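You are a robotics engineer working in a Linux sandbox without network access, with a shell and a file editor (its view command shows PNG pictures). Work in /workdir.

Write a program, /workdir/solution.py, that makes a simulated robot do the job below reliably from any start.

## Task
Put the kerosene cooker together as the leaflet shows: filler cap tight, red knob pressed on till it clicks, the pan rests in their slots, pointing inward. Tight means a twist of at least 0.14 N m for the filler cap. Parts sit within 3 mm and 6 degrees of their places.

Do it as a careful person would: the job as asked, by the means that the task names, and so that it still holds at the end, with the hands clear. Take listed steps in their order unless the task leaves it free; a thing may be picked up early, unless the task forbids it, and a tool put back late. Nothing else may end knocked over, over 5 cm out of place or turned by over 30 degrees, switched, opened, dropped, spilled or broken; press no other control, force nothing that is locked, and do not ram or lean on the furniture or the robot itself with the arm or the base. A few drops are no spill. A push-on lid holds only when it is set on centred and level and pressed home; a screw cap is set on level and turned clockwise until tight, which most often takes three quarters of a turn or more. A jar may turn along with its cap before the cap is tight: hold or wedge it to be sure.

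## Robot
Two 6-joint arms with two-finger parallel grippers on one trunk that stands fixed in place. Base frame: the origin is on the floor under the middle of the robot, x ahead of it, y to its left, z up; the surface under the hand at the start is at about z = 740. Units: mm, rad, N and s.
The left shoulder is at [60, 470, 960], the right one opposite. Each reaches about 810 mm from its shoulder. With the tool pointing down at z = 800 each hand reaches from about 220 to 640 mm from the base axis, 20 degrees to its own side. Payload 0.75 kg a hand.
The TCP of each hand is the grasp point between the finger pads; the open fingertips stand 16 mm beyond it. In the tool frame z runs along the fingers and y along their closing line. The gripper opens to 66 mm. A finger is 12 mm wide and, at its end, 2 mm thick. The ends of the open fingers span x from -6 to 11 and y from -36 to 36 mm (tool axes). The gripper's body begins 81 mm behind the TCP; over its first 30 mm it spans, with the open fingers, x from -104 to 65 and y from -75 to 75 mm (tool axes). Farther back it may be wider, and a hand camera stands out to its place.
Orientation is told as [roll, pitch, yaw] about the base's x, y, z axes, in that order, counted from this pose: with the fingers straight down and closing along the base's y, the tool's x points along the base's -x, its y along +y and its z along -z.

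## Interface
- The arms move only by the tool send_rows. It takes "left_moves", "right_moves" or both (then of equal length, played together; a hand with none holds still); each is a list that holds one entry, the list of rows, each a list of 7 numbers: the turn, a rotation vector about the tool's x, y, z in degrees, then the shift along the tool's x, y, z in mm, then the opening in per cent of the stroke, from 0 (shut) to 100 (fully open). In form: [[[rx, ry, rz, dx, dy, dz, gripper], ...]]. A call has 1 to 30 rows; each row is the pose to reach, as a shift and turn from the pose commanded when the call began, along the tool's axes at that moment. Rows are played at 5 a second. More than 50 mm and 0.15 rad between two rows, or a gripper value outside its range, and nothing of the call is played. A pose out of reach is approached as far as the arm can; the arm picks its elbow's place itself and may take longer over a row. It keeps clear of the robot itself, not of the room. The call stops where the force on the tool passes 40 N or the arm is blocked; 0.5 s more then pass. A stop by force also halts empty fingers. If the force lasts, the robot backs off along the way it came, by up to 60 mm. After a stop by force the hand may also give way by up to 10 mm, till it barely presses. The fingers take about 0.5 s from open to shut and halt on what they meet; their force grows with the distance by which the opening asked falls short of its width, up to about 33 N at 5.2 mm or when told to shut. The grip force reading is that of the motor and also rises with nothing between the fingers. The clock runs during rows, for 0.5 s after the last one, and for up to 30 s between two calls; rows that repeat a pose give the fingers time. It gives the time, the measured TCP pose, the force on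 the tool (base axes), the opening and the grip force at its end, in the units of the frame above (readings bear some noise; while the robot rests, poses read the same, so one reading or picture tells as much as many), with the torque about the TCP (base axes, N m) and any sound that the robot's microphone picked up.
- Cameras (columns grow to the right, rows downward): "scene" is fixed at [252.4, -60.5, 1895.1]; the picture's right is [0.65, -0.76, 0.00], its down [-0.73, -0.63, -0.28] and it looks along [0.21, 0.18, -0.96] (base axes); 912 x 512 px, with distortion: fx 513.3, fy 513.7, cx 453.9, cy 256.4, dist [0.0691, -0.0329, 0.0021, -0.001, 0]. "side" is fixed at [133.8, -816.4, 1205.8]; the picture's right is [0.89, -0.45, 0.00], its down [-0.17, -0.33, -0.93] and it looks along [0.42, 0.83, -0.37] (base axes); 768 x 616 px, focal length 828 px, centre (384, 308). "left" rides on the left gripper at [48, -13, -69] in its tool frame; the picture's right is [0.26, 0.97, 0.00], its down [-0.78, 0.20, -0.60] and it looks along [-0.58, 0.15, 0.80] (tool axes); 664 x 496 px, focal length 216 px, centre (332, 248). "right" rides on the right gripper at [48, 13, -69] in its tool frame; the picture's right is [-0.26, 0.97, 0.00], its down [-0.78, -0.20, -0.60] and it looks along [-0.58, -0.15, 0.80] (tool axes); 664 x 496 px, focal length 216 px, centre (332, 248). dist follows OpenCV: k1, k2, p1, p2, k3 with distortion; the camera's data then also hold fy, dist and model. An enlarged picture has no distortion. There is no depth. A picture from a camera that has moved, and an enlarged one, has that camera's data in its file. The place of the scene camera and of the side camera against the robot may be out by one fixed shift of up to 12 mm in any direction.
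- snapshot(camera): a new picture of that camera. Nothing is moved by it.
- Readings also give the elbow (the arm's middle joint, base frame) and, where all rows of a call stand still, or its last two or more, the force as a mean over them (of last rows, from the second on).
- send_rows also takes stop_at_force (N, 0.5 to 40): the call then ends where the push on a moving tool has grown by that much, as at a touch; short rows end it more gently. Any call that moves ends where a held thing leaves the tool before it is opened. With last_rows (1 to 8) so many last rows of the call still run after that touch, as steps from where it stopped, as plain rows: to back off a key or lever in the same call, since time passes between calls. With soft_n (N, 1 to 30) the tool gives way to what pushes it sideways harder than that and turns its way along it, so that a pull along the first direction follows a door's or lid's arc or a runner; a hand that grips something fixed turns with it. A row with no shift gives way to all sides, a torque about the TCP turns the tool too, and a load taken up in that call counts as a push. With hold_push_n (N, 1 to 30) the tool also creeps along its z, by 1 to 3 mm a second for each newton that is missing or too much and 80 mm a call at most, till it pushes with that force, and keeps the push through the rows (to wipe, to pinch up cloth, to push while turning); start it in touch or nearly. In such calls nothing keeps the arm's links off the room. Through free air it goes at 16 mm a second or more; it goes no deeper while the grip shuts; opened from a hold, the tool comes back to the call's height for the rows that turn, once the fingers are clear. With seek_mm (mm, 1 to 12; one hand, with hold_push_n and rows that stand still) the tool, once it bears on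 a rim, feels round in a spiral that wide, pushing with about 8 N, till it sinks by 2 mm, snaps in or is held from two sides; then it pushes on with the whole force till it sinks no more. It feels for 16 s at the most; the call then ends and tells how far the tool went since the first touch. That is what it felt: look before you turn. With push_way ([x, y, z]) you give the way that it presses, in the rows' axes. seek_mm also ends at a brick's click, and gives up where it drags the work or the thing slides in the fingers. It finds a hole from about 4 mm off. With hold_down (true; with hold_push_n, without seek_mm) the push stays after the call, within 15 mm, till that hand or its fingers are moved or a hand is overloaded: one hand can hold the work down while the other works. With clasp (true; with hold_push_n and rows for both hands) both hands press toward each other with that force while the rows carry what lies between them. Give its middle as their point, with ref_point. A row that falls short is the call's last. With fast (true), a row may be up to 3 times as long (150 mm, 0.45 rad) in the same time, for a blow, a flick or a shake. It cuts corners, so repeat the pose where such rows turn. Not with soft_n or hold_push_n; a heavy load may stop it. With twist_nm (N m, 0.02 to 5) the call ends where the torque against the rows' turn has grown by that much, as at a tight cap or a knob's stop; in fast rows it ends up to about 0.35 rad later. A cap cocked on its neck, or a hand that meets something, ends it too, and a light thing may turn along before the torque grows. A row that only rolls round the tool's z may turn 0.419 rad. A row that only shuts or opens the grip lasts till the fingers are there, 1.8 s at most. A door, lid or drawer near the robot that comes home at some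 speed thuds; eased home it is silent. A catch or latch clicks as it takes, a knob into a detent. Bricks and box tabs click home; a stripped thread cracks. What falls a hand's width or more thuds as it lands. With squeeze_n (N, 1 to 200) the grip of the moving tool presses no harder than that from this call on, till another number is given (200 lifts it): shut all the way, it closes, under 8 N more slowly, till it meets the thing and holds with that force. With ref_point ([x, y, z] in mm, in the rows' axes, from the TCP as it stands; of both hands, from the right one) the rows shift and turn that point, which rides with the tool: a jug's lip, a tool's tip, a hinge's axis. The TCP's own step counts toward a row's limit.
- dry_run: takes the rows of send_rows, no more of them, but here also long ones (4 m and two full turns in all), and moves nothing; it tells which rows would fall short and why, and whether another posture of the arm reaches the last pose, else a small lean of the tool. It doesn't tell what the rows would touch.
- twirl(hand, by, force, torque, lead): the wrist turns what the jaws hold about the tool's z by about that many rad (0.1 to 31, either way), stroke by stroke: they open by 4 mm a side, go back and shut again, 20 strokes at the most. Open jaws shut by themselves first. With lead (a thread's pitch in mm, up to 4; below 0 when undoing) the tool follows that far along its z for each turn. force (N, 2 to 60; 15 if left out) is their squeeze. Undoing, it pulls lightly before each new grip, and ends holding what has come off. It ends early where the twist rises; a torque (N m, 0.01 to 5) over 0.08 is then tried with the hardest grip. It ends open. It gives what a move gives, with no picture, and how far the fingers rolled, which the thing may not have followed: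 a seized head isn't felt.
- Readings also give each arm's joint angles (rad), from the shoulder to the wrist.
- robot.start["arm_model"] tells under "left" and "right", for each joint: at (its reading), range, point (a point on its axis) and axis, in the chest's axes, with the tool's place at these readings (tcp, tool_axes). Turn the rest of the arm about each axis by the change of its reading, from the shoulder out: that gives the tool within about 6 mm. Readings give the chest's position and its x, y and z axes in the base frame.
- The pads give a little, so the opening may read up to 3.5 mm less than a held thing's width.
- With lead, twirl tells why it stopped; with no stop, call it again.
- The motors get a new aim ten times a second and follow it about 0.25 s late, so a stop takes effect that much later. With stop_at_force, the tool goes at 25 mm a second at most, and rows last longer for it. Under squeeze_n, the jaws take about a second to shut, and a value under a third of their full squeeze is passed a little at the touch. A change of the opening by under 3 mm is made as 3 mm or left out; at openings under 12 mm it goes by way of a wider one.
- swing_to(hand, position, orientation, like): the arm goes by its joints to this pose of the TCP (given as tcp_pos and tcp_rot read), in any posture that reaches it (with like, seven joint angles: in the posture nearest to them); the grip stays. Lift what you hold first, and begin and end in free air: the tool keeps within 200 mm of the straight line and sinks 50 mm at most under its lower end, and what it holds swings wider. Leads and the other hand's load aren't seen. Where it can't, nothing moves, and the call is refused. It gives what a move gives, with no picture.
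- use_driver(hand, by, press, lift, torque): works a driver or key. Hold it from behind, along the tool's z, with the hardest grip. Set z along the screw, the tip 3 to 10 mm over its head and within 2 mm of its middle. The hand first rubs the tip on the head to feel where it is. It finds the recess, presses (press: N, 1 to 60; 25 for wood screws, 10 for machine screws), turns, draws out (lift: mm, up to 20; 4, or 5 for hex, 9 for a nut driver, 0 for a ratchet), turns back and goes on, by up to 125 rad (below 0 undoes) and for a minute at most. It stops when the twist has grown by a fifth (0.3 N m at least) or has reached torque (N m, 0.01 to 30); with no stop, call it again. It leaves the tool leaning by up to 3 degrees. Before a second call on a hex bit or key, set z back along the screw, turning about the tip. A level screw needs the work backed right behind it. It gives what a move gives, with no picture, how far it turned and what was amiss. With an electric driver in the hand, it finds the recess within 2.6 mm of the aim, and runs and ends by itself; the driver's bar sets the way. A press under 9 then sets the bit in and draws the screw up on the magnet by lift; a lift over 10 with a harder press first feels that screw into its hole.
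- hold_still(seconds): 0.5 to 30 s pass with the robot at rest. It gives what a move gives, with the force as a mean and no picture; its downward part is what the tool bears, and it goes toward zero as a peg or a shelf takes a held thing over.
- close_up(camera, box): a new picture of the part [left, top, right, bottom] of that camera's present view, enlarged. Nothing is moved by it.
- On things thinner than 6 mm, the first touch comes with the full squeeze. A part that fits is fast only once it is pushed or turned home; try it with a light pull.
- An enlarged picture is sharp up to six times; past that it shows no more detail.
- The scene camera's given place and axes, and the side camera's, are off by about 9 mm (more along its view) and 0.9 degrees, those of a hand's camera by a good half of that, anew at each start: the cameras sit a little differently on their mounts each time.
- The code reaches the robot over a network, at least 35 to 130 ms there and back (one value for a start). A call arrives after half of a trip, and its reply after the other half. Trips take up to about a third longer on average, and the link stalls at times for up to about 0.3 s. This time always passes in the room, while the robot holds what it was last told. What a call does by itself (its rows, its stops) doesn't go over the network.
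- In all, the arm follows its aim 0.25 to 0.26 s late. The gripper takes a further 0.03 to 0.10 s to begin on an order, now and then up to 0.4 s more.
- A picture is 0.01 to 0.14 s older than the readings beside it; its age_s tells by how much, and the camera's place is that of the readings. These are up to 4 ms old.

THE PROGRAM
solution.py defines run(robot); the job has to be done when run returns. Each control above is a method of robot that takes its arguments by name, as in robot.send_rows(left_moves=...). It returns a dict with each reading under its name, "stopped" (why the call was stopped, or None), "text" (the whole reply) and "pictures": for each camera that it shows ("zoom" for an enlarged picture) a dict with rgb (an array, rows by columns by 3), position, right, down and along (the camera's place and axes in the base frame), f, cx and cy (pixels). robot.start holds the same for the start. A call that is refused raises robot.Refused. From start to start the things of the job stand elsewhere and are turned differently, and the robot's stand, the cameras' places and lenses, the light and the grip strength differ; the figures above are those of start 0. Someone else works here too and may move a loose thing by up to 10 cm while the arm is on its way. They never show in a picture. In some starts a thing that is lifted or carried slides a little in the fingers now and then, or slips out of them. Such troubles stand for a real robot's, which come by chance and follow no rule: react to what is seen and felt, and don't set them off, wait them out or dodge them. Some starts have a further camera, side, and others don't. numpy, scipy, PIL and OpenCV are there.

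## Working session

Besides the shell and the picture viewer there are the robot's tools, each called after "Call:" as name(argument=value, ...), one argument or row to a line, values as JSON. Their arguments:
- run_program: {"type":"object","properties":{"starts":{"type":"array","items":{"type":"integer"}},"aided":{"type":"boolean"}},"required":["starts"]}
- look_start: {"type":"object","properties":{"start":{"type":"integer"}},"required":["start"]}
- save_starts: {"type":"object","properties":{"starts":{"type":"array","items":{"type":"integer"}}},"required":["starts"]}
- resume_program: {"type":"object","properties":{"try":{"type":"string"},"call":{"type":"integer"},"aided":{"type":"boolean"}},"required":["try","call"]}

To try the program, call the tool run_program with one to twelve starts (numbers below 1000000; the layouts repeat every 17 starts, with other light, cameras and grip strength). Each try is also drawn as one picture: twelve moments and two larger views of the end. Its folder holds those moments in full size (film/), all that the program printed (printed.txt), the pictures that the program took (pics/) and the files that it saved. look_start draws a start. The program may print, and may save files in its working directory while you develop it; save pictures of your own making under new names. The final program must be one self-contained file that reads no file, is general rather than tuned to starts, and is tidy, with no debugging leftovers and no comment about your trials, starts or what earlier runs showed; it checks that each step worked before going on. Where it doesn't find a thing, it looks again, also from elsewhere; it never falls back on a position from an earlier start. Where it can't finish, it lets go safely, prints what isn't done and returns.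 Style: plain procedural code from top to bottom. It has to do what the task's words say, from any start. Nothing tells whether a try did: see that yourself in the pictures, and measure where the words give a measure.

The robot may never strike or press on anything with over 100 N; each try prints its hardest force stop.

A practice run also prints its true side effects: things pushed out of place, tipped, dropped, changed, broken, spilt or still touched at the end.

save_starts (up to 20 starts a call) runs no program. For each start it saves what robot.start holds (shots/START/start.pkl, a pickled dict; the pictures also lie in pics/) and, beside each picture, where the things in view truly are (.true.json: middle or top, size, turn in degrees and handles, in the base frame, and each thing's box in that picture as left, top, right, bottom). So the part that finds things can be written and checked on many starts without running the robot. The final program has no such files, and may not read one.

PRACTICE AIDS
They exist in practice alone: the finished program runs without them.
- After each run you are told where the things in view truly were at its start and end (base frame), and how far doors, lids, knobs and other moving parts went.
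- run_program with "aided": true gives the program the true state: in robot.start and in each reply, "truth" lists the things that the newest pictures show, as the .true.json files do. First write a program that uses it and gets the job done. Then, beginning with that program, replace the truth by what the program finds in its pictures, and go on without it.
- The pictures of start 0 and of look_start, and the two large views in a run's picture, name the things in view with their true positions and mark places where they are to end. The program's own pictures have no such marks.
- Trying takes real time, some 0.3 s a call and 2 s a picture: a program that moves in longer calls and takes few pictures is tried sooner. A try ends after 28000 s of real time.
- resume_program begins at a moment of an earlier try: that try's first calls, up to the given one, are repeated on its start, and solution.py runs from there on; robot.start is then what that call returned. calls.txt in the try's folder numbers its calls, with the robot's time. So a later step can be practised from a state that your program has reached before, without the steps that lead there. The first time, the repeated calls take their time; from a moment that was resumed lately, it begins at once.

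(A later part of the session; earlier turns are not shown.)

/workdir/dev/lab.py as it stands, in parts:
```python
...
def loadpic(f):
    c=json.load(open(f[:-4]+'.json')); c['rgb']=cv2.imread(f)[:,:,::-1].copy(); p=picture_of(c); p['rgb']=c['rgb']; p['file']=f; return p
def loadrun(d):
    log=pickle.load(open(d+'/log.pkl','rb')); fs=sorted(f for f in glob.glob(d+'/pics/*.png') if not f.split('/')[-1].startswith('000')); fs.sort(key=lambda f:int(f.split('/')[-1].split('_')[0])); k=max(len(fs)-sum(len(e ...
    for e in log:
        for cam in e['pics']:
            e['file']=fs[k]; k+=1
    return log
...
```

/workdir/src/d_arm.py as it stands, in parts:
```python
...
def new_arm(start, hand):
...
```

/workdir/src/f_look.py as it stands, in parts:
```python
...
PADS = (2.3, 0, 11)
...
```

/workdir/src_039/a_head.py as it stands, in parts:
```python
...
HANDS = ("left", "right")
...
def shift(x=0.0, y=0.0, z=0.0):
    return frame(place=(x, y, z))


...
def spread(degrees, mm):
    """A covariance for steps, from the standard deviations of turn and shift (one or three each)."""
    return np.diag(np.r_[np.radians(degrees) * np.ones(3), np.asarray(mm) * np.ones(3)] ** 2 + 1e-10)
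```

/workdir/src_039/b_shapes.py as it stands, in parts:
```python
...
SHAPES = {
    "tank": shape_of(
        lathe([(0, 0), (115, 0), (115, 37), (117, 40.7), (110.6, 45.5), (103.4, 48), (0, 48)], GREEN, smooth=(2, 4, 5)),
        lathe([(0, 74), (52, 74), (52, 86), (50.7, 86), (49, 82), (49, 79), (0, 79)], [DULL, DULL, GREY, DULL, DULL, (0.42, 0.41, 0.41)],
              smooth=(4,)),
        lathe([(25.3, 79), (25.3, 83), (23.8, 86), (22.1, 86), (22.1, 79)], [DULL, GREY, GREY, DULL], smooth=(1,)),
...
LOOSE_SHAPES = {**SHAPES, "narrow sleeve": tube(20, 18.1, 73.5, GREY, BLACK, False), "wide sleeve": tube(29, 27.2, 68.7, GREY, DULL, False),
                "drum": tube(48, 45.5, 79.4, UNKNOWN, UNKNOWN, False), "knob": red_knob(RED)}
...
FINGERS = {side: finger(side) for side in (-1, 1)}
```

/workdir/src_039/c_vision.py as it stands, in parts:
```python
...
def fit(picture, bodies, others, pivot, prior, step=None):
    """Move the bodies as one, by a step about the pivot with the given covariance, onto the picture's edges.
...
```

View /workdir/tmp/m.png

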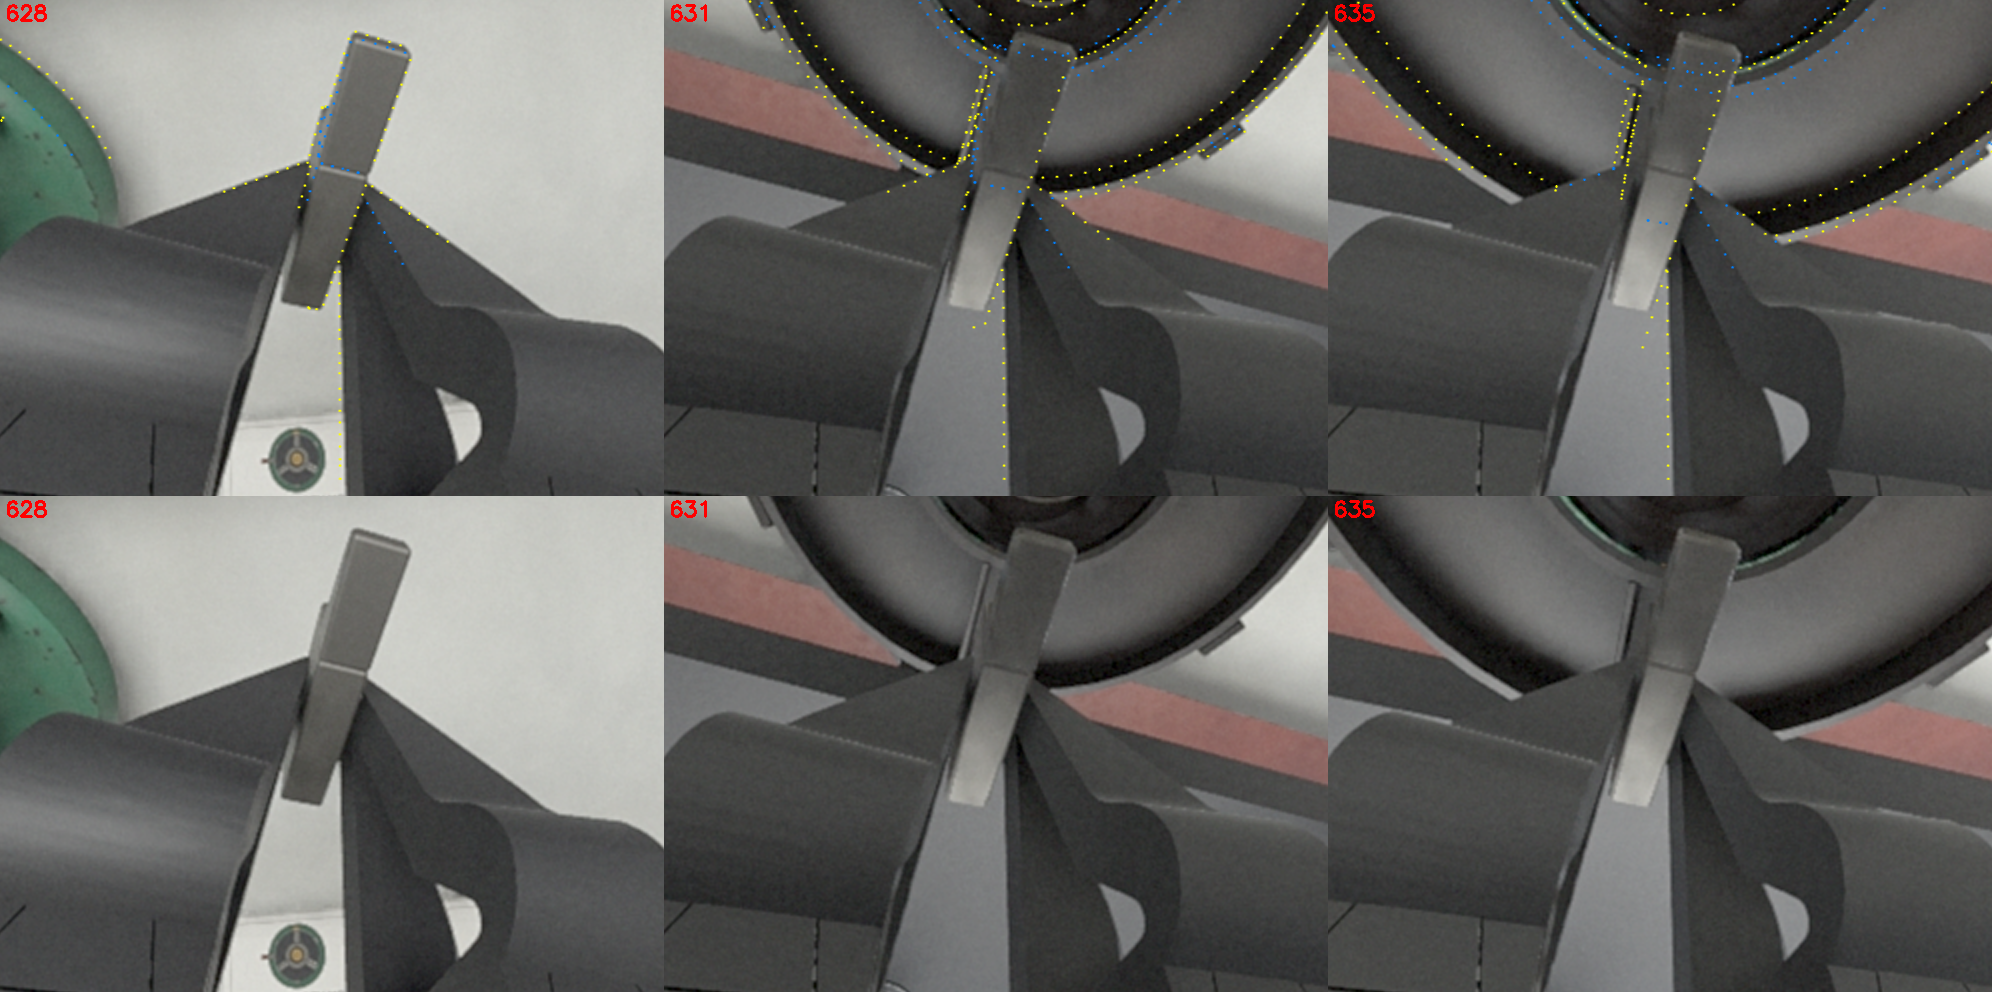

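```bash
cd /workdir; cat src/c_vision.py; cat dev/lab.py
```

```text
# ---------------------------------------------------------------- fitting shapes to pictures
# A body is a pair of shape and pose; in this section poses are told in the camera's frame.

def picture_of(data):
    axes = np.array([data["right"], data["down"], data["along"]], float).T
    return {"light": tint_of(data["rgb"].astype(np.float32) / 180), "blurred": {}, "f": data["f"], "shading": 1,
            "centre": np.array([data["cx"], data["cy"]], float),
            "pose": frame(Rotation.from_matrix(axes).as_matrix(), data["position"])}


def pixels(picture, points):
    return picture["centre"] + picture["f"] * points[..., :2] / np.maximum(points[..., 2:], 1)


def in_view(picture, spots, margin=3):
    size = picture["light"].shape[1::-1]
    return ((spots > margin) & (spots < np.subtract(size, margin))).all(-1)


def sample(picture, spots, halvings=0):
    """The picture's log colours at a table of spots, from a copy that is halved in size so many times."""
    if halvings not in picture["blurred"]:
        image = picture["light"]
        for _ in range(halvings):
            image = cv2.pyrDown(image)
        picture["blurred"][halvings] = image
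    if not spots.size:
        return np.zeros(spots.shape[:2] + (3,), np.float32)
    spots = ((spots - 0.5) / 2 ** halvings).astype(np.float32)
    return cv2.remap(picture["blurred"][halvings], spots, None, cv2.INTER_LINEAR, borderMode=cv2.BORDER_REPLICATE)


def band_hits(bands, eye, rays):
    x, y, (r0, z0, r1, z1) = eye[0] - bands[:, 0], eye[1] - bands[:, 1], bands[:, 2:].T
    dx, dy, dz = rays.T[:, :, None]
    slope = (r1 - r0) / (z1 - z0)
    radius = r0 + slope * (eye[2] - z0)
    a, b = dx ** 2 + dy ** 2 - (slope * dz) ** 2, x * dx + y * dy - radius * slope * dz
    root = np.sqrt(b * b - a * (x * x + y * y - radius ** 2))
    far = np.stack([-b - root, -b + root]) / a
    part = (eye[2] + far * dz - z0) / (z1 - z0)
    return np.where((far > 0) & (part >= 0) & (part <= 1), far, np.inf).min(0)


@np.errstate(all="ignore")
def cast(bodies, rays):
    """How far each ray from the camera gets, and the log colour that it meets."""
    reach, tints = np.full(len(rays), np.inf), np.tile(shaded(WHITE, 1), (len(rays), 1))
    for shape, pose in bodies:
        middle = moved(pose, shape["middle"])
        near = np.flatnonzero(middle @ middle - np.maximum(rays @ middle, 0) ** 2 < shape["size"] ** 2)
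        if not len(near):
            continue
        pose = pose @ shape["frame"]
        eye, local, hits = inv(pose)[:3, 3], rays[near] @ pose[:3, :3], []
        if len(shape["bands"]):
            far = band_hits(shape["bands"], eye, local)
            hits.append((far.min(1), shape["band tints"][far.argmin(1)]))
        for planes, faces in shape["blocks"]:
            rate = local @ planes[:, :3].T
            far = -(planes[:, :3] @ eye + planes[:, 3]) / rate
            entry, leave = np.where(rate < 0, far, -np.inf), np.where(rate > 0, far, np.inf).min(1)
            far = entry.max(1)
            hits.append((np.where((far < leave) & (far > 0), far, np.inf), faces[entry.argmax(1)]))
        for far, tint in hits:
            first = far < reach[near]
            reach[near[first]], tints[near[first]] = far[first], tint[first]
    return reach, tints


def outline(shape, eye):
    """Points a millimetre apart on the shape's edges and on the flanks of its round solids.

    With each comes its tangent, and a fourth number that is 0 where the edge is smooth.
    """
    points, tangents = [shape["points"]], [shape["tangents"]]
    for x, y, r0, z0, r1, z1 in shape["bands"]:
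        if z1 - z0 > 1:
            slope = (r1 - r0) / (z1 - z0)
            cosine = (r0 + slope * (eye[2] - z0)) / (np.hypot(eye[0] - x, eye[1] - y) + 1e-6)
            for side in (-1, 1) if abs(cosine) < 1 else ():
                a = np.arctan2(eye[1] - y, eye[0] - x) + side * np.arccos(cosine)
                way = unit(np.array([slope * np.cos(a), slope * np.sin(a), 1]))
                part = np.arange(0.5, np.hypot(r1 - r0, z1 - z0))[:, None]
                points.append((x + r0 * np.cos(a), y + r0 * np.sin(a), z0) + part * way)
                tangents.append(0 * part + np.r_[way, 1])
    return np.vstack(points), np.vstack(tangents)


def edge_marks(picture, bodies, others, count):
    """About count visible spots on the bodies' edges, each with its normal and the colours due on both sides."""
    points, tangents, owners = [], [], []
    for number, (shape, pose) in enumerate(bodies):
        pose = pose @ shape["frame"]
        local, ways = outline(shape, inv(pose)[:3, 3])
        points.append(moved(pose, local))
        tangents.append(np.c_[ways[:, :3] @ pose[:3, :3].T, ways[:, 3]])
        owners.append(np.full(len(local), number))
    points, tangents, owners = np.vstack(points), np.vstack(tangents), np.concatenate(owners)
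    spots = pixels(picture, points)
    along = pixels(picture, points + tangents[:, :3]) - spots
    length = np.cumsum(norm(along, axis=1) * (in_view(picture, spots) & (points[:, 2] > 10)))
    pitch = max(length[-1] / count / 2, 2)
    keep = np.flatnonzero(np.diff(length // pitch, prepend=0))
    points, owners, normals = points[keep], owners[keep], unit(along[keep])[:, ::-1] * (-1, 1)
    aside = np.c_[normals, np.zeros(len(keep))] * points[:, 2:] / picture["f"]
    rays = np.vstack([points + 0.08 * unit(aside), points - 0.08 * unit(aside), points + 1.2 * aside, points - 1.2 * aside])
    reach, tints = cast(list(bodies) + list(others), unit(rays))
    reach, tints = reach.reshape(4, -1), tints.reshape(4, -1, 3)
    seen = reach[:2].max(0) > norm(points, axis=1) + np.where(tangents[keep, 3], -0.8, 2)
    return {"points": points[seen], "normals": normals[seen], "aside": aside[seen], "owners": owners[seen],
            "contrast": picture["shading"] * np.nan_to_num(tints[2] - tints[3])[seen], "pitch": pitch}


def likeness(contrast, due):
    """How well colour steps found (any table by mark by 3) match the steps due, from below 0 to 1.

    Where the hue is to change, brightness counts little, since metal shines.
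    """
    dimming = np.minimum(1.6 * due.std(1, keepdims=True), 0.75)
    contrast, due = [steps - dimming * steps.mean(-1, keepdims=True) for steps in (contrast, due)]
    size = norm(due, axis=1)
    plain = size < 0.3
    forward = np.einsum("...ij,ij->...i", contrast, unit(due))
    total = np.sqrt(np.einsum("...j,...j->...", contrast, contrast))
    match = np.clip((1.6 * forward - 0.6 * total) / np.maximum(0.5 * size, 0.12), -0.3, 1)
    return np.where(plain, 0.4 * np.minimum(total / 0.2, 1), match)


def rate_poses(picture, marks, changes, halvings):
    """For a stack of changes of pose, how well the marks then lie on the picture's edges."""
    sides = []
    for side in (1, -1):
        points = marks["points"] + side * 1.2 * 2 ** halvings * marks["aside"]
        points = points @ changes[:, :3, :3].transpose(0, 2, 1) + changes[:, None, :3, 3]
        sides.append(sample(picture, pixels(picture, points), halvings))
    return likeness(sides[0] - sides[1], marks["contrast"]).sum(1) / max(len(marks["points"]), 12)


def sharp_edges(picture):
    """For eight normals, half-size maps from 0 to 1 of where a sharp edge is near; shadows are too soft."""
    light, maps = cv2.pyrDown(picture["light"]), []
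    slopes = [(cv2.Sobel(image, -1, 1, 0), cv2.Sobel(image, -1, 0, 1)) for image in (light, cv2.GaussianBlur(light, (0, 0), 2))]
    for a in np.arange(8) * np.pi / 8:
        (step, across), (soft, _) = [[norm(float(np.cos(b)) * dx + float(np.sin(b)) * dy, axis=2) for b in (a, a + np.pi / 2)]
                                     for dx, dy in slopes]
        edge = np.clip((step - 1.3 * across) / (0.7 * step + 0.05), 0, 1) * np.clip((step - 1.2 * soft - 0.05) / 0.15, 0, 1)
        maps.append(cv2.GaussianBlur(cv2.dilate(edge, np.ones((3, 3))), (0, 0), 0.8))
    return maps - np.min(maps, 0)


def rate_outlines(picture, marks, changes):
    """For a stack of changes of pose, the share of the marks that then lie near a sharp edge, whichever side of it is darker."""
    points = marks["points"] @ changes[:, :3, :3].transpose(0, 2, 1) + changes[:, None, :3, 3]
    spots = np.clip(pixels(picture, points), 1, np.subtract(picture["light"].shape[1::-1], 2)).astype(int) // 2
    maps = np.round(np.arctan2(*marks["normals"].T[::-1]) * 8 / np.pi).astype(int) % 8
    return picture["edges"][maps, spots[..., 1], spots[..., 0]].sum(1) / max(len(maps), 12)


def mark_slopes(picture, marks, pivot):
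    """Pixels that each mark moves along its normal for a step about the pivot."""
    points, normals = marks["points"], marks["normals"]
    push = np.c_[normals, -(normals * points[:, :2]).sum(1) / points[:, 2]] * picture["f"] / points[:, 2:]
    push = push @ pivot[:3, :3]
    return np.c_[np.cross(moved(inv(pivot), points), push), push]


def nearest_edges(picture, marks, window):
    """The offset in pixels from each mark to a fitting edge within the window, and how much to trust it."""
    offsets = np.arange(-window - 3, window + 3.1, 0.5)
    normals = marks["normals"][:, None]
    line = pixels(picture, marks["points"])[:, None] + offsets[:, None] * normals
    light = np.mean([sample(picture, line + k * normals[..., ::-1] * (1, -1)) for k in (-1, 0, 1)], 0)
    slope = gaussian_filter1d(light, 1.4, axis=1, order=1)[:, 5:-5].transpose(1, 0, 2) * 5
    offsets, size = offsets[6:-6], norm(slope, axis=2)
    peak = (size[1:-1] > size[:-2]) & (size[1:-1] >= size[2:])
    worth = likeness(slope[1:-1], marks["contrast"]) * peak
    best, each = (worth * np.exp(-(offsets[:, None] / window) ** 2)).argmax(0), np.arange(len(normals))
    before, at, after = size[best, each], size[best + 1, each], size[best + 2, each]
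    fine = np.clip((before - after) / np.minimum(before - 2 * at + after, -1e-6), -1, 1) / 4
    return offsets[best] + fine, np.maximum(worth[best, each], 0)


def placed(bodies, change):
    return [(shape, change @ pose) for shape, pose in bodies]


def search(picture, bodies, others, pivot, prior):
    """The likeliest step about the pivot, by a swarm of guesses that narrows from coarse to fine."""
    marks = edge_marks(picture, bodies, others, 160)
    if len(marks["points"]) < 12:
        return np.zeros(6)
    slopes = mark_slopes(picture, marks, pivot)
    metric, weight = slopes.T @ slopes / len(slopes), inv(prior)
    doubt = np.sqrt(np.trace(metric @ prior))
    swarm = RANDOM.multivariate_normal(np.zeros(6), 1.5 * prior, int(np.clip(120 * doubt, 200, 4000)), method="eigh")
    coarsest = int(np.clip(np.log2(doubt / 3 + 1), 0, 3))
    for halvings in [coarsest] + [level for level in range(coarsest, -1, -1) for _ in range(2)]:
        marks_near = rate_poses(picture, marks, pivot @ pose_of(swarm) @ inv(pivot), halvings)
        order = np.argsort(0.002 * ((swarm @ weight) * swarm).sum(1) - marks_near)
        best = swarm[order[:40]]
        jitter = inv(4 * weight + metric / 0.5 / 4 ** halvings)
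        swarm = np.vstack([best, np.repeat(best, 10, 0) + RANDOM.multivariate_normal(np.zeros(6), jitter, 400, method="eigh")])
    return swarm[0]


def fit(picture, bodies, others, pivot, prior, step=None):
    """Move the bodies as one, by a step about the pivot with the given covariance, onto the picture's edges.

    Gives the step, the change of pose, the information gained, and for each body the share of its edges that was
    found and their length in pixels.
    """
    step = search(picture, bodies, others, pivot, prior) if step is None else step
    weight = inv(prior)
    gained, share, length = np.zeros((6, 6)), np.zeros(len(bodies)), np.zeros(len(bodies))
    for window in (6, 4, 2.5, 2):
        marks = edge_marks(picture, placed(bodies, pivot @ pose_of(step) @ inv(pivot)), others, 500)
        if len(marks["points"]) < 8:
            break
        offsets, trust = nearest_edges(picture, marks, window)
        slopes, extra = mark_slopes(picture, marks, pivot @ pose_of(step)), np.zeros(6)
        for _ in range(6):
            misses = offsets - slopes @ extra
            weights = trust / (1 + (4 * misses / window) ** 2) ** 2 * min(1, marks["pitch"] / 4)
            gained = slopes.T @ (slopes * weights[:, None])
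            extra = np.linalg.solve(gained + weight, slopes.T @ (weights * offsets) - weight @ step)
        step = step_of(pose_of(step) @ pose_of(extra))
        due = likeness(marks["contrast"], marks["contrast"]).clip(0.4)
        length = np.bincount(marks["owners"], due, len(bodies))
        share = np.bincount(marks["owners"], trust * (abs(misses) < 1), len(bodies)) / (length + 1e-6)
        length = length * marks["pitch"]
    return {"step": step, "change": pivot @ pose_of(step) @ inv(pivot), "gained": gained, "share": share, "length": length,
            "score": share @ length / (length.sum() + 1e-6)}


def colour_marks(picture, bodies, others, count):
    """About count points on the bodies and just round the first, with the colours due there beside the table's white."""
    shape, pose = bodies[0]
    spots = pixels(picture, moved(pose, shape["corners"]))
    low, high = spots.min(0) - 12, spots.max(0) + 12
    pitch = np.sqrt(np.prod(high - low) / count)
    grid = np.stack(np.meshgrid(*[np.arange(a + pitch / 2, b, pitch) for a, b in zip(low, high)]), -1).reshape(-1, 2)
    rays = unit(np.c_[grid - picture["centre"], np.full(len(grid), picture["f"])])
    reach, tints = cast(bodies, rays)
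    keep = (cast(others, rays)[0] >= reach) & ~np.isnan(tints[:, 0])
    inside = np.isfinite(reach)
    points = rays * np.where(inside, reach, norm(pose[:3, 3]))[:, None]
    return {"points": points[keep], "tints": tints[keep] - shaded(WHITE, 1), "inside": inside[keep]}


def rate_colours(picture, marks, changes, halvings):
    """For a stack of changes of pose, how well the picture shows the colours due, from 0 to 1; the spot may lie in shade."""
    points = marks["points"] @ changes[:, :3, :3].transpose(0, 2, 1) + changes[:, None, :3, 3]
    off = sample(picture, pixels(picture, points), halvings) - picture["white"] - marks["tints"].astype(np.float32)
    bright, leeway, inside = off.mean(-1), 1 + 1.5 * marks["tints"].std(1), marks["inside"]
    hue, shade = off - bright[..., None], np.clip(bright @ ~inside / max((~inside).sum(), 1), -0.45, 0)
    bright = bright - np.outer(shade, 1 - inside / 2)
    match = 1 / (1 + ((bright / 0.35) ** 2 + (hue ** 2).sum(-1) / 0.4 ** 2) / leeway ** 2)
    return match @ inside / max(inside.sum(), 1) * np.sqrt(match @ ~inside / max((~inside).sum(), 1))


import sys,glob,json,pickle,time,os
SRC='/workdir/src/'
for _f in sorted(glob.glob(SRC+'[a-y]_*.py')): exec(compile(open(_f).read(),_f,'exec'),globals())
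np.set_printoptions(suppress=True,precision=2,linewidth=200)
def loadpic(f):
    c=json.load(open(f[:-4]+'.json')); c['rgb']=cv2.imread(f)[:,:,::-1].copy(); p=picture_of(c); p['rgb']=c['rgb']; p['file']=f; return p
def loadrun(d):
    log=pickle.load(open(d+'/log.pkl','rb')); fs=sorted(f for f in glob.glob(d+'/pics/*.png') if not f.split('/')[-1].startswith('000')); fs.sort(key=lambda f:int(f.split('/')[-1].split('_')[0])); k=max(len(fs)-sum(len(e['pics']) for e in log),0)
    for e in log:
        for cam in e['pics']:
            e['file']=fs[k]; k+=1
    return log
def readT(r,h): return frame(Rotation.from_euler('xyz',r[h+'_tcp_rot']).as_matrix()@np.diag([-1.,1,-1]),r[h+'_tcp_pos'])
KINDS=[('tank','tank'),('cap','cap'),('knob','knob'),('narrow','narrow sleeve'),('spreader','spreader'),('wide','wide sleeve'),('drum','drum'),('ring','ring'),('rest','rest')]
def kind_of(name):
    for a,b in KINDS:
        if a in name: return b
def truthT(t):
    T=on_table(t['centre'][0],t['centre'][1],np.radians(t['yaw']))
    return T@shift(-14.5) if 'tank' in t['name'] else T
def draw(p,bodies,others=(),k=1,im=None,col=(0,255,255),gamma=.65):
    if im is None: im=cv2.resize(((rgb_of(p)[:,:,::-1]/255.)**gamma*255).astype(np.uint8),None,fx=k,fy=k,interpolation=cv2.INTER_CUBIC)
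    m=edge_marks(p,bodies,others,1500)
    for u,c in zip(pixels(p,m['points']),m['contrast']): cv2.circle(im,(int((u[0]*k-.5)*16),int((u[1]*k-.5)*16)),10,col if norm(c)>.25 else (255,128,0),-1,cv2.LINE_AA,4)
    return im
def truth_of(s):
    t=json.load(open(glob.glob(f'/workdir/shots/{s%17}/pics/*scene.true.json')[0])); t=t if isinstance(t,list) else t['things']
    return [(kind_of(x['name']),truthT(x)) for x in t if abs(x['centre'][1])<640 and kind_of(x['name']) and 'leaflet' not in x['name']]
def loadmosaic(d):
    m=pickle.load(open(d+'/mosaic.pkl','rb')); m['light']=tint_of(cv2.imread(d+'/mosaic.png')[:,:,::-1].astype(np.float32)/180); m['blurred']={}; m['shading']=1; m['view']=inv(m['pose']); m['fingers']=[]; sp=pixels(m,moved(m['view'],table_grid()[40:-40,15:-40])); m['white']=np.percentile(sample(m,sp,2)[in_view(m,sp)],60,axis=0); m['edges']=sharp_edges(m); return m
def rgb_of(p): L=p['light']; return np.clip((np.exp((L+L.mean(-1,keepdims=True))/2)-.1)*180,0,255)
def say(*a): pass
def remember(*a): pass
def new_job0(s=0):
    st=pickle.load(open(f'/workdir/shots/{s%17}/start.pkl','rb'))
    return {'scene':None,'caution':0,'drags':0,'false finds':[],'heard':'','arms':{h:new_arm(st,h) for h in HANDS},'things':{n:new_thing(n) for n in ('tank',)+PARTS}}
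def true_job(s):
    job=new_job0(s); i=0
    for k,T in truth_of(s):
        if k=='rest': i+=1
        job['things'][k+' %d'%i if k=='rest' else k]['pose']=T
    job['top']=ConvexHull([(240,-640),(900,-640),(900,640),(240,640)]).equations
    return job
class Replay:
    def __init__(s,d,n=0):
        s.log=loadrun(d); s.i=[i for i,e in enumerate(s.log) if e['name']=='snapshot' and e['args']['camera']=='scene'][n]
    def nxt(s,**k):
        e=s.log[s.i]; s.i+=1; c=list(e['pics'])[0]; return {'pictures':{c:dict(e['pics'][c],rgb=cv2.imread(e['file'])[:,:,::-1].copy())}}
    snapshot=close_up=nxt
def mosaic_of(d,n=0): return enlarged_picture({'robot':Replay(d,n)},'scene')
def scatter(sets,title='',size=(330,400)):
    W,H=size; im=np.full((H,W,3),255,np.uint8); X=np.concatenate([s[0] for s in sets]); Y=np.concatenate([s[1] for s in sets])
    if not len(X): return im
    x0,x1,y0,y1=X.min(),X.max()+1e-6,Y.min(),Y.max()+1e-6
    P=lambda x,y:(int(35+(x-x0)/(x1-x0)*(W-45)),int(H-20-(y-y0)/(y1-y0)*(H-40)))
    def ticks(a,b):
        st=10**np.floor(np.log10((b-a)/2.5)); st*=(1 if (b-a)/st<8 else 2 if (b-a)/st<14 else 5); return np.arange(np.ceil(a/st)*st,b,st)
    for t in ticks(x0,x1): cv2.line(im,P(t,y0),P(t,y1),(220,220,220)); cv2.putText(im,'%g'%round(t,4),(P(t,y0)[0]-10,H-5),0,.35,(0,0,0))
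    for t in ticks(y0,y1): cv2.line(im,P(x0,t),P(x1,t),(220,220,220)); cv2.putText(im,'%g'%round(t,4),(2,P(x0,t)[1]+3),0,.35,(0,0,0))
    for xs,ys,c in sets:
        for x,y in zip(xs,ys): cv2.circle(im,P(x,y),2,c,-1)
    cv2.putText(im,title,(40,14),0,.5,(0,0,0)); return im

VERB=False
```

```bash
cd /workdir; cat > tmp/gr1.py <<'EOF'
exec(open('/workdir/dev/lab.py').read())
import re
out=[]
for run in sys.argv[1:]:
  for d in sorted(glob.glob('/workdir/runs/'+run+'_start*')):
    said=open(d+'/said.txt').read(); log=None; prev=None
    for m in re.finditer(r'look (\d+) \| (grip ([\d.]+) ([\d.]+) \[([^\]]*)\])?',said):
        n=int(m.group(1))
        if not m.group(2): prev=None; continue
        a,b=float(m.group(3)),float(m.group(4)); st=np.array(m.group(5).split(),float)
        if prev and (max(a,b)<0.75*prev[1] or norm(st[3:])>2.2):
            if log is None: log=loadrun(d); looks=pickle.load(open(d+'/looks.pkl','rb'))
            L0=looks[prev[0]]; L=looks.get(n,L0); p=loadpic(log[n-1]['file']); kind,grip=L0['held']
            F=[(FINGERS[s],L['mount']@shift(0,s*L['width']/2)) for s in(-1,1)]+[(SHAPES[k],L['view']@T) for k,T in L['things']]
            pivot=L['mount']@shift(*PADS); down=np.r_[0,0,0,8*L['tool'][2,:3]]; res=[]
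            for prior in (spread((1.5,3,2),(1.5,.7,1.5))/10, spread((1,5,1.5),(1.5,.7,1.5))+np.outer(down,down)):
                r=fit(dict(p,shading=0),[(LOOSE_SHAPES[kind],L['mount']@grip)],F,pivot,prior); res.append((r['score'],r['step']))
            def zt(n):
                e=log[n-1]; t=[x for x in e['reply'].get('truth') or [] if kind.split()[-1] in x['name']]
                if not t: return np.nan
                T=looks.get(n,L)['tool']; return min((norm(np.array(x['centre'])-T[:3,3]),x['centre'][2]-T[2,3]) for x in t)[1]
            print(d[-11:],n,kind,'prev %.2f now %.2f %.2f'%(prev[1],a,b),st[3:],'| free %.2f %.2f'%(res[0][0],res[1][0]),res[1][1][3:].round(1),'| true dz %.1f'%(zt(n)-zt(prev[0])),flush=True)
        prev=(n,max(a,b))
EOF
timeout 560 python3 tmp/gr1.py 040 039 036
```

```text
040_start83 45 cap prev 0.80 now 0.14 0.69 [0.4 0.  3.9] | free 0.39 0.85 [0.5 0.1 3.7] | true dz -7.3
040_start83 580 rest prev 0.89 now 0.77 0.88 [ 0.6 -0.3 -2.1] | free 0.73 0.88 [ 0.3 -0.  -0.7] | true dz 1.9
040_start85 402 knob prev 0.86 now 0.38 0.40 [0.2 0.  0.1] | free 0.90 0.87 [ 0.3  0.1 -0. ] | true dz 1.4
040_start85 590 drum prev 0.95 now 0.46 0.54 [-0.9  0.2  2. ] | free 0.42 0.97 [1.1 0.5 1.4] | true dz -9.3
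040_start85 773 rest prev 0.79 now 0.37 0.23 [ 0.1  0.1 -0.1] | free 0.58 0.68 [ 0.1 -0.3 -1.7] | true dz -0.6
040_start85 854 rest prev 0.91 now 0.43 0.93 [-1.5  0.2  5.4] | free 0.55 0.89 [-1.4  0.2  5.2] | true dz -4.6
040_start85 913 rest prev 0.90 now 0.25 0.48 [-0.8 -0.4  6.7] | free 0.36 0.52 [-0.8 -0.2  6.8] | true dz -7.3
040_start85 916 rest prev 0.48 now 0.36 0.59 [-1.  -0.   3.5] | free 0.52 0.65 [-0.9 -0.2  2.7] | true dz -3.3
040_start86 524 ring prev 0.85 now 0.53 0.47 [-0.1 -0.   1.6] | free 0.83 0.73 [2.1 0.2 2.6] | true dz -1.8
040_start86 528 ring prev 0.53 now 0.51 0.64 [2.9 0.  0.4] | free 0.85 0.86 [0.9 0.1 0.2] | true dz 1.0
040_start86 623 rest prev 0.97 now 0.70 0.98 [-0.6  0.1  2.7] | free 0.71 1.00 [-0.6  0.1  3. ] | true dz -1.8
040_start86 627 rest prev 0.98 now 0.38 0.96 [-0.  -0.3  4.4] | free 0.49 0.91 [-0.  -0.1  5.8] | true dz -4.2
040_start86 726 rest prev 0.95 now 0.56 0.86 [-0.8 -0.2  2.1] | free 0.68 0.93 [-0.8 -0.1  2.3] | true dz -2.7
040_start88 120 cap prev 0.83 now 0.35 0.79 [0.1 0.  2.7] | free 0.58 0.97 [0.2 0.  2.7] | true dz -1.8
040_start88 484 wide sleeve prev 0.74 now 0.37 0.77 [2.  0.1 5.7] | free 0.49 0.93 [1.9 0.  5.6] | true dz -5.6
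040_start89 619 rest prev 0.76 now 0.64 0.72 [ 0.6 -0.6 -2.1] | free 0.53 0.76 [ 0.5 -0.3 -1.4] | true dz 0.8
040_start90 88 cap prev 0.77 now 0.56 0.63 [-1.  -1.1  2.3] | free 0.83 0.83 [-0.3  0.   1.4] | true dz 0.5
040_start90 717 rest prev 0.81 now 0.19 0.81 [ 2.4 -0.3  4. ] | free 0.41 0.74 [ 2.3 -0.3  4.5] | true dz -4.6
040_start91 735 rest prev 0.62 now 0.58 0.80 [ 0.7 -1.  -2.7] | free 0.63 0.70 [ 0.5 -0.1 -0.5] | true dz 0.3
040_start92 182 knob prev 0.90 now 0.55 0.59 [0.2 0.  0.1] | free 0.86 0.74 [-0.5  0.1 -0.7] | true dz -0.9
040_start93 674 rest prev 0.85 now 0.44 0.35 [ 0.1  0.1 -0.1] | free 0.61 0.63 [ 0.5 -0.1 -1.5] | true dz 1.4
040_start93 770 rest prev 0.81 now 0.63 0.73 [ 0.1 -0.4 -2.7] | free 0.61 0.68 [ 0.  -0.4 -3.1] | true dz 0.6
040_start94 142 cap prev 0.62 now 0.46 0.46 [-0.1 -0.   0. ] | free 0.81 0.84 [-0.1  0.2 -0.2] | true dz -0.3
040_start94 631 rest prev 0.90 now 0.39 0.46 [-0.  -1.3 -6.5] | free 0.64 0.63 [ 0.  -0.4 -2.4] | true dz -0.4
040_start94 635 rest prev 0.46 now 0.30 0.46 [-0.6 -1.3 -7.6] | free 0.47 0.57 [0.7 0.6 3.9] | true dz 0.2
040_start94 637 rest prev 0.46 now 0.17 0.27 [ -1.8   1.7 -14.4] | free 0.24 0.49 [-0.3 -0.3 -2.8] | true dz -4.0
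040_start95 118 cap prev 0.77 now 0.38 0.34 [-0.   0.1 -0.2] | free 0.78 0.87 [-0.3  0.1 -0.2] | true dz 0.3
040_start95 250 knob prev 0.89 now 0.50 0.54 [-0.4  0.  -0.2] | free 0.69 0.81 [-0.5  0.  -0.5] | true dz -1.7
039_start72 235 knob prev 0.82 now 0.54 0.57 [-0.   0.  -0.1] | free 0.90 0.91 [ 0.2  0.  -0.3] | true dz -0.9
039_start72 503 ring prev 0.75 now 0.62 0.72 [-1.8 -0.1  2. ] | free 0.63 0.82 [-1.7 -0.1  2. ] | true dz -2.3
039_start72 616 rest prev 0.71 now 0.44 0.66 [ 0.4 -0.3  2.2] | free 0.38 0.61 [ 0.4 -0.1  2.4] | true dz -1.6
039_start72 660 rest prev 0.77 now 0.48 0.57 [ 0.4 -0.3 -1.3] | free 0.64 0.70 [ 0.1 -0.1 -0.7] | true dz 0.9
039_start73 907 rest prev 0.86 now 0.68 0.73 [ 0.2 -0.5 -2.3] | free 0.82 0.82 [-0.1 -0.1 -0.7] | true dz -0.5
039_start74 324 spreader prev 0.88 now 0.58 0.78 [-0.3  0.1 -2.5] | free 0.58 0.75 [-0.   0.1 -3.1] | true dz 2.8
039_start74 410 drum prev 0.88 now 0.14 0.18 [-0.8 -0.   0.1] | free 0.22 0.22 [-0.9  0.1 -3.8] | true dz 80.0
039_start75 307 knob prev 0.85 now 0.57 0.59 [0.1 0.  0. ] | free 0.90 0.96 [ 0.1  0.1 -0. ] | true dz -2.1
039_start76 617 rest prev 0.95 now 0.49 0.88 [-1.4 -0.1  3.9] | free 0.50 0.89 [-1.4 -0.   3.9] | true dz -3.1
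039_start77 352 spreader prev 0.71 now 0.59 0.68 [ 0.8  0.5 -3.6] | free 0.81 0.82 [-0.1  0.   0.2] | true dz -0.9
039_start77 354 spreader prev 0.68 now 0.47 0.75 [-0.4 -0.5  3. ] | free 0.51 0.92 [ 0.1 -0.4  3.4] | true dz -0.2
039_start77 435 drum prev 0.83 now 0.48 0.61 [-0.9 -0.8  1.9] | free 0.92 0.92 [ 0. -0.  0.] | true dz 1.4
039_start78 114 cap prev 0.80 now 0.37 0.44 [ 0.4  0.2 -0.9] | free 0.83 0.90 [ 0.3  0.3 -0.8] | true dz -0.8
039_start78 250 knob prev 0.79 now 0.39 0.41 [ 0.1 -0.  -0.1] | free 0.77 0.75 [ 0.4  0.  -0.5] | true dz -1.2
039_start78 621 rest prev 0.85 now 0.67 0.88 [ 0.3 -0.6 -3.5] | free 0.48 0.80 [-0.9 -0.5 -2.9] | true dz 0.7
039_start79 195 knob prev 0.80 now 0.43 0.45 [ 0.1 -0.   0.1] | free 0.87 0.93 [0.2 0.  0. ] | true dz 0.3
039_start80 385 wide sleeve prev 0.75 now 0.29 0.70 [0.9 0.1 4.3] | free 0.47 0.80 [0.7 0.  4.3] | true dz -4.7
039_start80 481 rest prev 0.70 now 0.80 0.92 [-1.1 -0.2  3.2] | free 0.56 0.91 [-1.1 -0.2  3.2] | true dz -1.0
039_start80 594 ring prev 0.81 now 0.36 0.87 [-0.3 -0.1  4.4] | free 0.53 0.87 [-0.3 -0.1  4.6] | true dz -4.0
039_start81 313 cap prev 0.80 now 0.45 0.47 [ 0.1  0.  -0.1] | free 0.92 0.92 [ 0.1  0.  -0.1] | true dz 0.9
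039_start81 668 drum prev 0.59 now 0.49 0.54 [-0.9 -0.5  2.1] | free 0.51 0.83 [ 1.5 -0.1 -0.2] | true dz 0.2
039_start81 814 rest prev 0.90 now 0.52 0.95 [-0.1  0.2  4.2] | free 0.52 0.93 [-0.2  0.2  4.3] | true dz -3.5
039_start82 620 rest prev 0.89 now 0.30 0.90 [-0.4 -0.3  6.2] | free 0.38 0.92 [-0.3 -0.3  5.1] | true dz -6.3
```

```bash
cd /workdir; python3 - <<'EOF'
exec(open('/workdir/dev/lab.py').read())
st=pickle.load(open('/workdir/shots/0/start.pkl','rb'))
for h in HANDS: print(h, st['arm_model'][h]['range'], st[h+'_joint angles'], new_arm(st,h)['joints'])
S=pickle.load(open('/workdir/runs/040_start93/states.pkl','rb'))
print(S[674]['arms']['left']['joints'], S[674]['arms']['left']['errors'])
EOF
grep -n "LOWEST\|HIGHEST" src/*.py | cut -c1-190
```

```text
left [[-3.05433, 3.05433], [-1.81514, 1.22173], [0.0, 0.0], [0.03491, 3.10669], [-3.05433, 3.05433], [-1.8326, 2.19911], [-3.05433, 3.05433]] [0.86, 0.024, 0.0, 1.426, 0.002, 1.714, 0.859] [-0.86 -1.35  1.23 -0.    1.71 -0.86]
right [[-3.05433, 3.05433], [-1.81514, 1.22173], [0.0, 0.0], [0.03491, 3.10669], [-3.05433, 3.05433], [-1.8326, 2.19911], [-3.05433, 3.05433]] [1.079, 0.443, 0.0, 0.963, 0.002, 1.759, 1.07] [ 1.08 -0.93  0.77  0.    1.76  1.07]
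[-1.01 -1.15  1.31  0.03  1.37  2.92] [ 0.01  0.02 -0.01 -0.01  0.02 -0.14  0.01 -0.   -0.   -0.01 -0.   -0.01  0.7  -0.87 -1.02  0.    0.    0.    5.81 -1.28  2.89  0.    0.    0.    0.55 -0.8  -0.49]
src/d_arm.py:6:LOWEST, HIGHEST = np.array([-2.4, -2.6, 0.47, -1.4, 0.27, -2.85]), np.array([2.4, -0.17, 2.55, 1.4, 2.1, 2.85])
src/d_arm.py:103:        joints = joints_for(arm, pose @ inv(error_at(arm, np.clip(joints, LOWEST - 0.1, HIGHEST + 0.1))))
src/d_arm.py:137:        aims += between(aims[-1], chain(arm, np.clip(joints + lead, LOWEST - 0.15, HIGHEST + 0.08))[6], 45, 0.14)
src/d_arm.py:159:    if ((joints < LOWEST - 0.17) | (joints > HIGHEST + 0.1)).any():
src/g_plan.py:53:    return poses[np.argmin(abs(joints - np.clip(joints, LOWEST, HIGHEST))[:, 1:5].sum(1) + 0.05 * abs(leans))]
src/g_plan.py:254:    spare = np.minimum(joints - LOWEST, HIGHEST - joints).min(0)
src/i_mount.py:31:    back, forth = np.clip((-0.6, 0.6), LOWEST[5] - 0.05 - arm["joints"][5], HIGHEST[5] + 0.1 - arm["joints"][5])
```

```bash
cd /workdir; grep -h -o "INSPECT [a-z 0-9-]* 0\.[0-5][0-9] .*" runs/03[4-9]*/said.txt runs/040*/said.txt -H | sed 's/\[ *[-0-9. ]*\] lean//' | cut -c6-190
```

```text
034_start5/said.txt:INSPECT narrow sleeve lying narrow sleeve 0.48 [ 0.   0.  30.   0.9  2.7  0.3] [('lying narrow sleeve', np.int64(6), 89), ('lying narrow sleeve', np.int64(1), 87), (
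034_start5/said.txt:INSPECT wide sleeve wide sleeve 0.55 [-0.   0.   0.   0.8  0.7 -2.3] [('wide sleeve', np.int64(0), 188), ('lying wide sleeve', np.int64(9), -156), ('lying wide sleev
035_start0/said.txt:INSPECT rest 2 rest 0.25 [  0.   -0.    0.8  -6.1 -23.    0.2] [('rest', np.int64(0), -16), ('upended rest', np.int64(12), -39), ('left-side rest', np.int64(27), -73
036_start40/said.txt:INSPECT narrow sleeve narrow sleeve 0.54 [-0.  -0.   0.  -1.9  0.7 -0.7] [('narrow sleeve', 0, 92), ('lying narrow sleeve', 8, -171), ('lying narrow sleeve', 2, -17
037_start54/said.txt:INSPECT drum drum 0.59  0 [('drum', 0, 250), ('lying drum', 9, 25), ('lying drum', 7, 20), ('lying drum', 4, 8)] | 
038_start58/said.txt:INSPECT ring ring 0.09  39 [('ring', 0, -2042)] | 
038_start67/said.txt:INSPECT drum drum 0.55  0 [('drum', 0, 210), ('lying drum', 5, -4), ('lying drum', 11, -8), ('lying drum', 9, -18)] | 
038_start67/said.txt:INSPECT drum drum 0.54  0 [('drum', 0, 210), ('lying drum', 3, -3), ('lying drum', 10, -6), ('lying drum', 9, -14)] | 
038_start68/said.txt:INSPECT ring ring 0.13  69 [('ring', 0, -629)] | 
038_start71/said.txt:INSPECT ring ring 0.06  66 [('ring', 0, -800)] | 
039_start72/said.txt:INSPECT rest 1 rest 0.58  0 [('rest', 11, 79), ('rest', 2, 73), ('rest', 0, 68), ('rest', 1, 68)] | 
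039_start72/said.txt:INSPECT rest 2 rest 0.53  0 [('rest', 10, 74), ('rest', 1, 73), ('rest', 11, 63), ('rest', 0, 62)] | 
039_start74/said.txt:INSPECT rest 1 rest 0.18  0 [('rest', 11, -139), ('upended rest', 15, -150), ('upended rest', 18, -160), ('rest', 1, -166)] | 
039_start81/said.txt:INSPECT wide sleeve wide sleeve 0.51  0 [('wide sleeve', 0, 129), ('lying wide sleeve', 9, -106), ('lying wide sleeve', 8, -126), ('lying wide sleeve', 11, -129)] |
040_start83/said.txt:INSPECT rest 3 rest 0.57  0 [('rest', 6, 72), ('rest', 7, 63), ('rest', 5, 51), ('rest', 0, 8)] | 
040_start91/said.txt:INSPECT rest 3 rest 0.48  0 [('rest', 0, 44), ('rest', 1, 33), ('rest', 11, 30), ('rest', 2, 5)] | 
040_start91/said.txt:INSPECT rest 3 rest 0.55  0 [('rest', 0, 56), ('rest', 1, 41), ('rest', 11, 38), ('rest', 2, 33)] | 
040_start93/said.txt:INSPECT rest 2 rest 0.58  0 [('rest', 0, 67), ('rest', 1, 60), ('rest', 11, 21), ('rest', 2, 14)] | 
040_start93/said.txt:INSPECT rest 1 rest 0.49  0 [('rest', 0, 62), ('rest', 11, 61), ('rest', 1, 58), ('rest', 2, 29)] | 
040_start93/said.txt:INSPECT rest 1 rest 0.46  0 [('rest', 11, 54), ('rest', 0, 48), ('rest', 1, 41), ('rest', 2, -18)] | 
```

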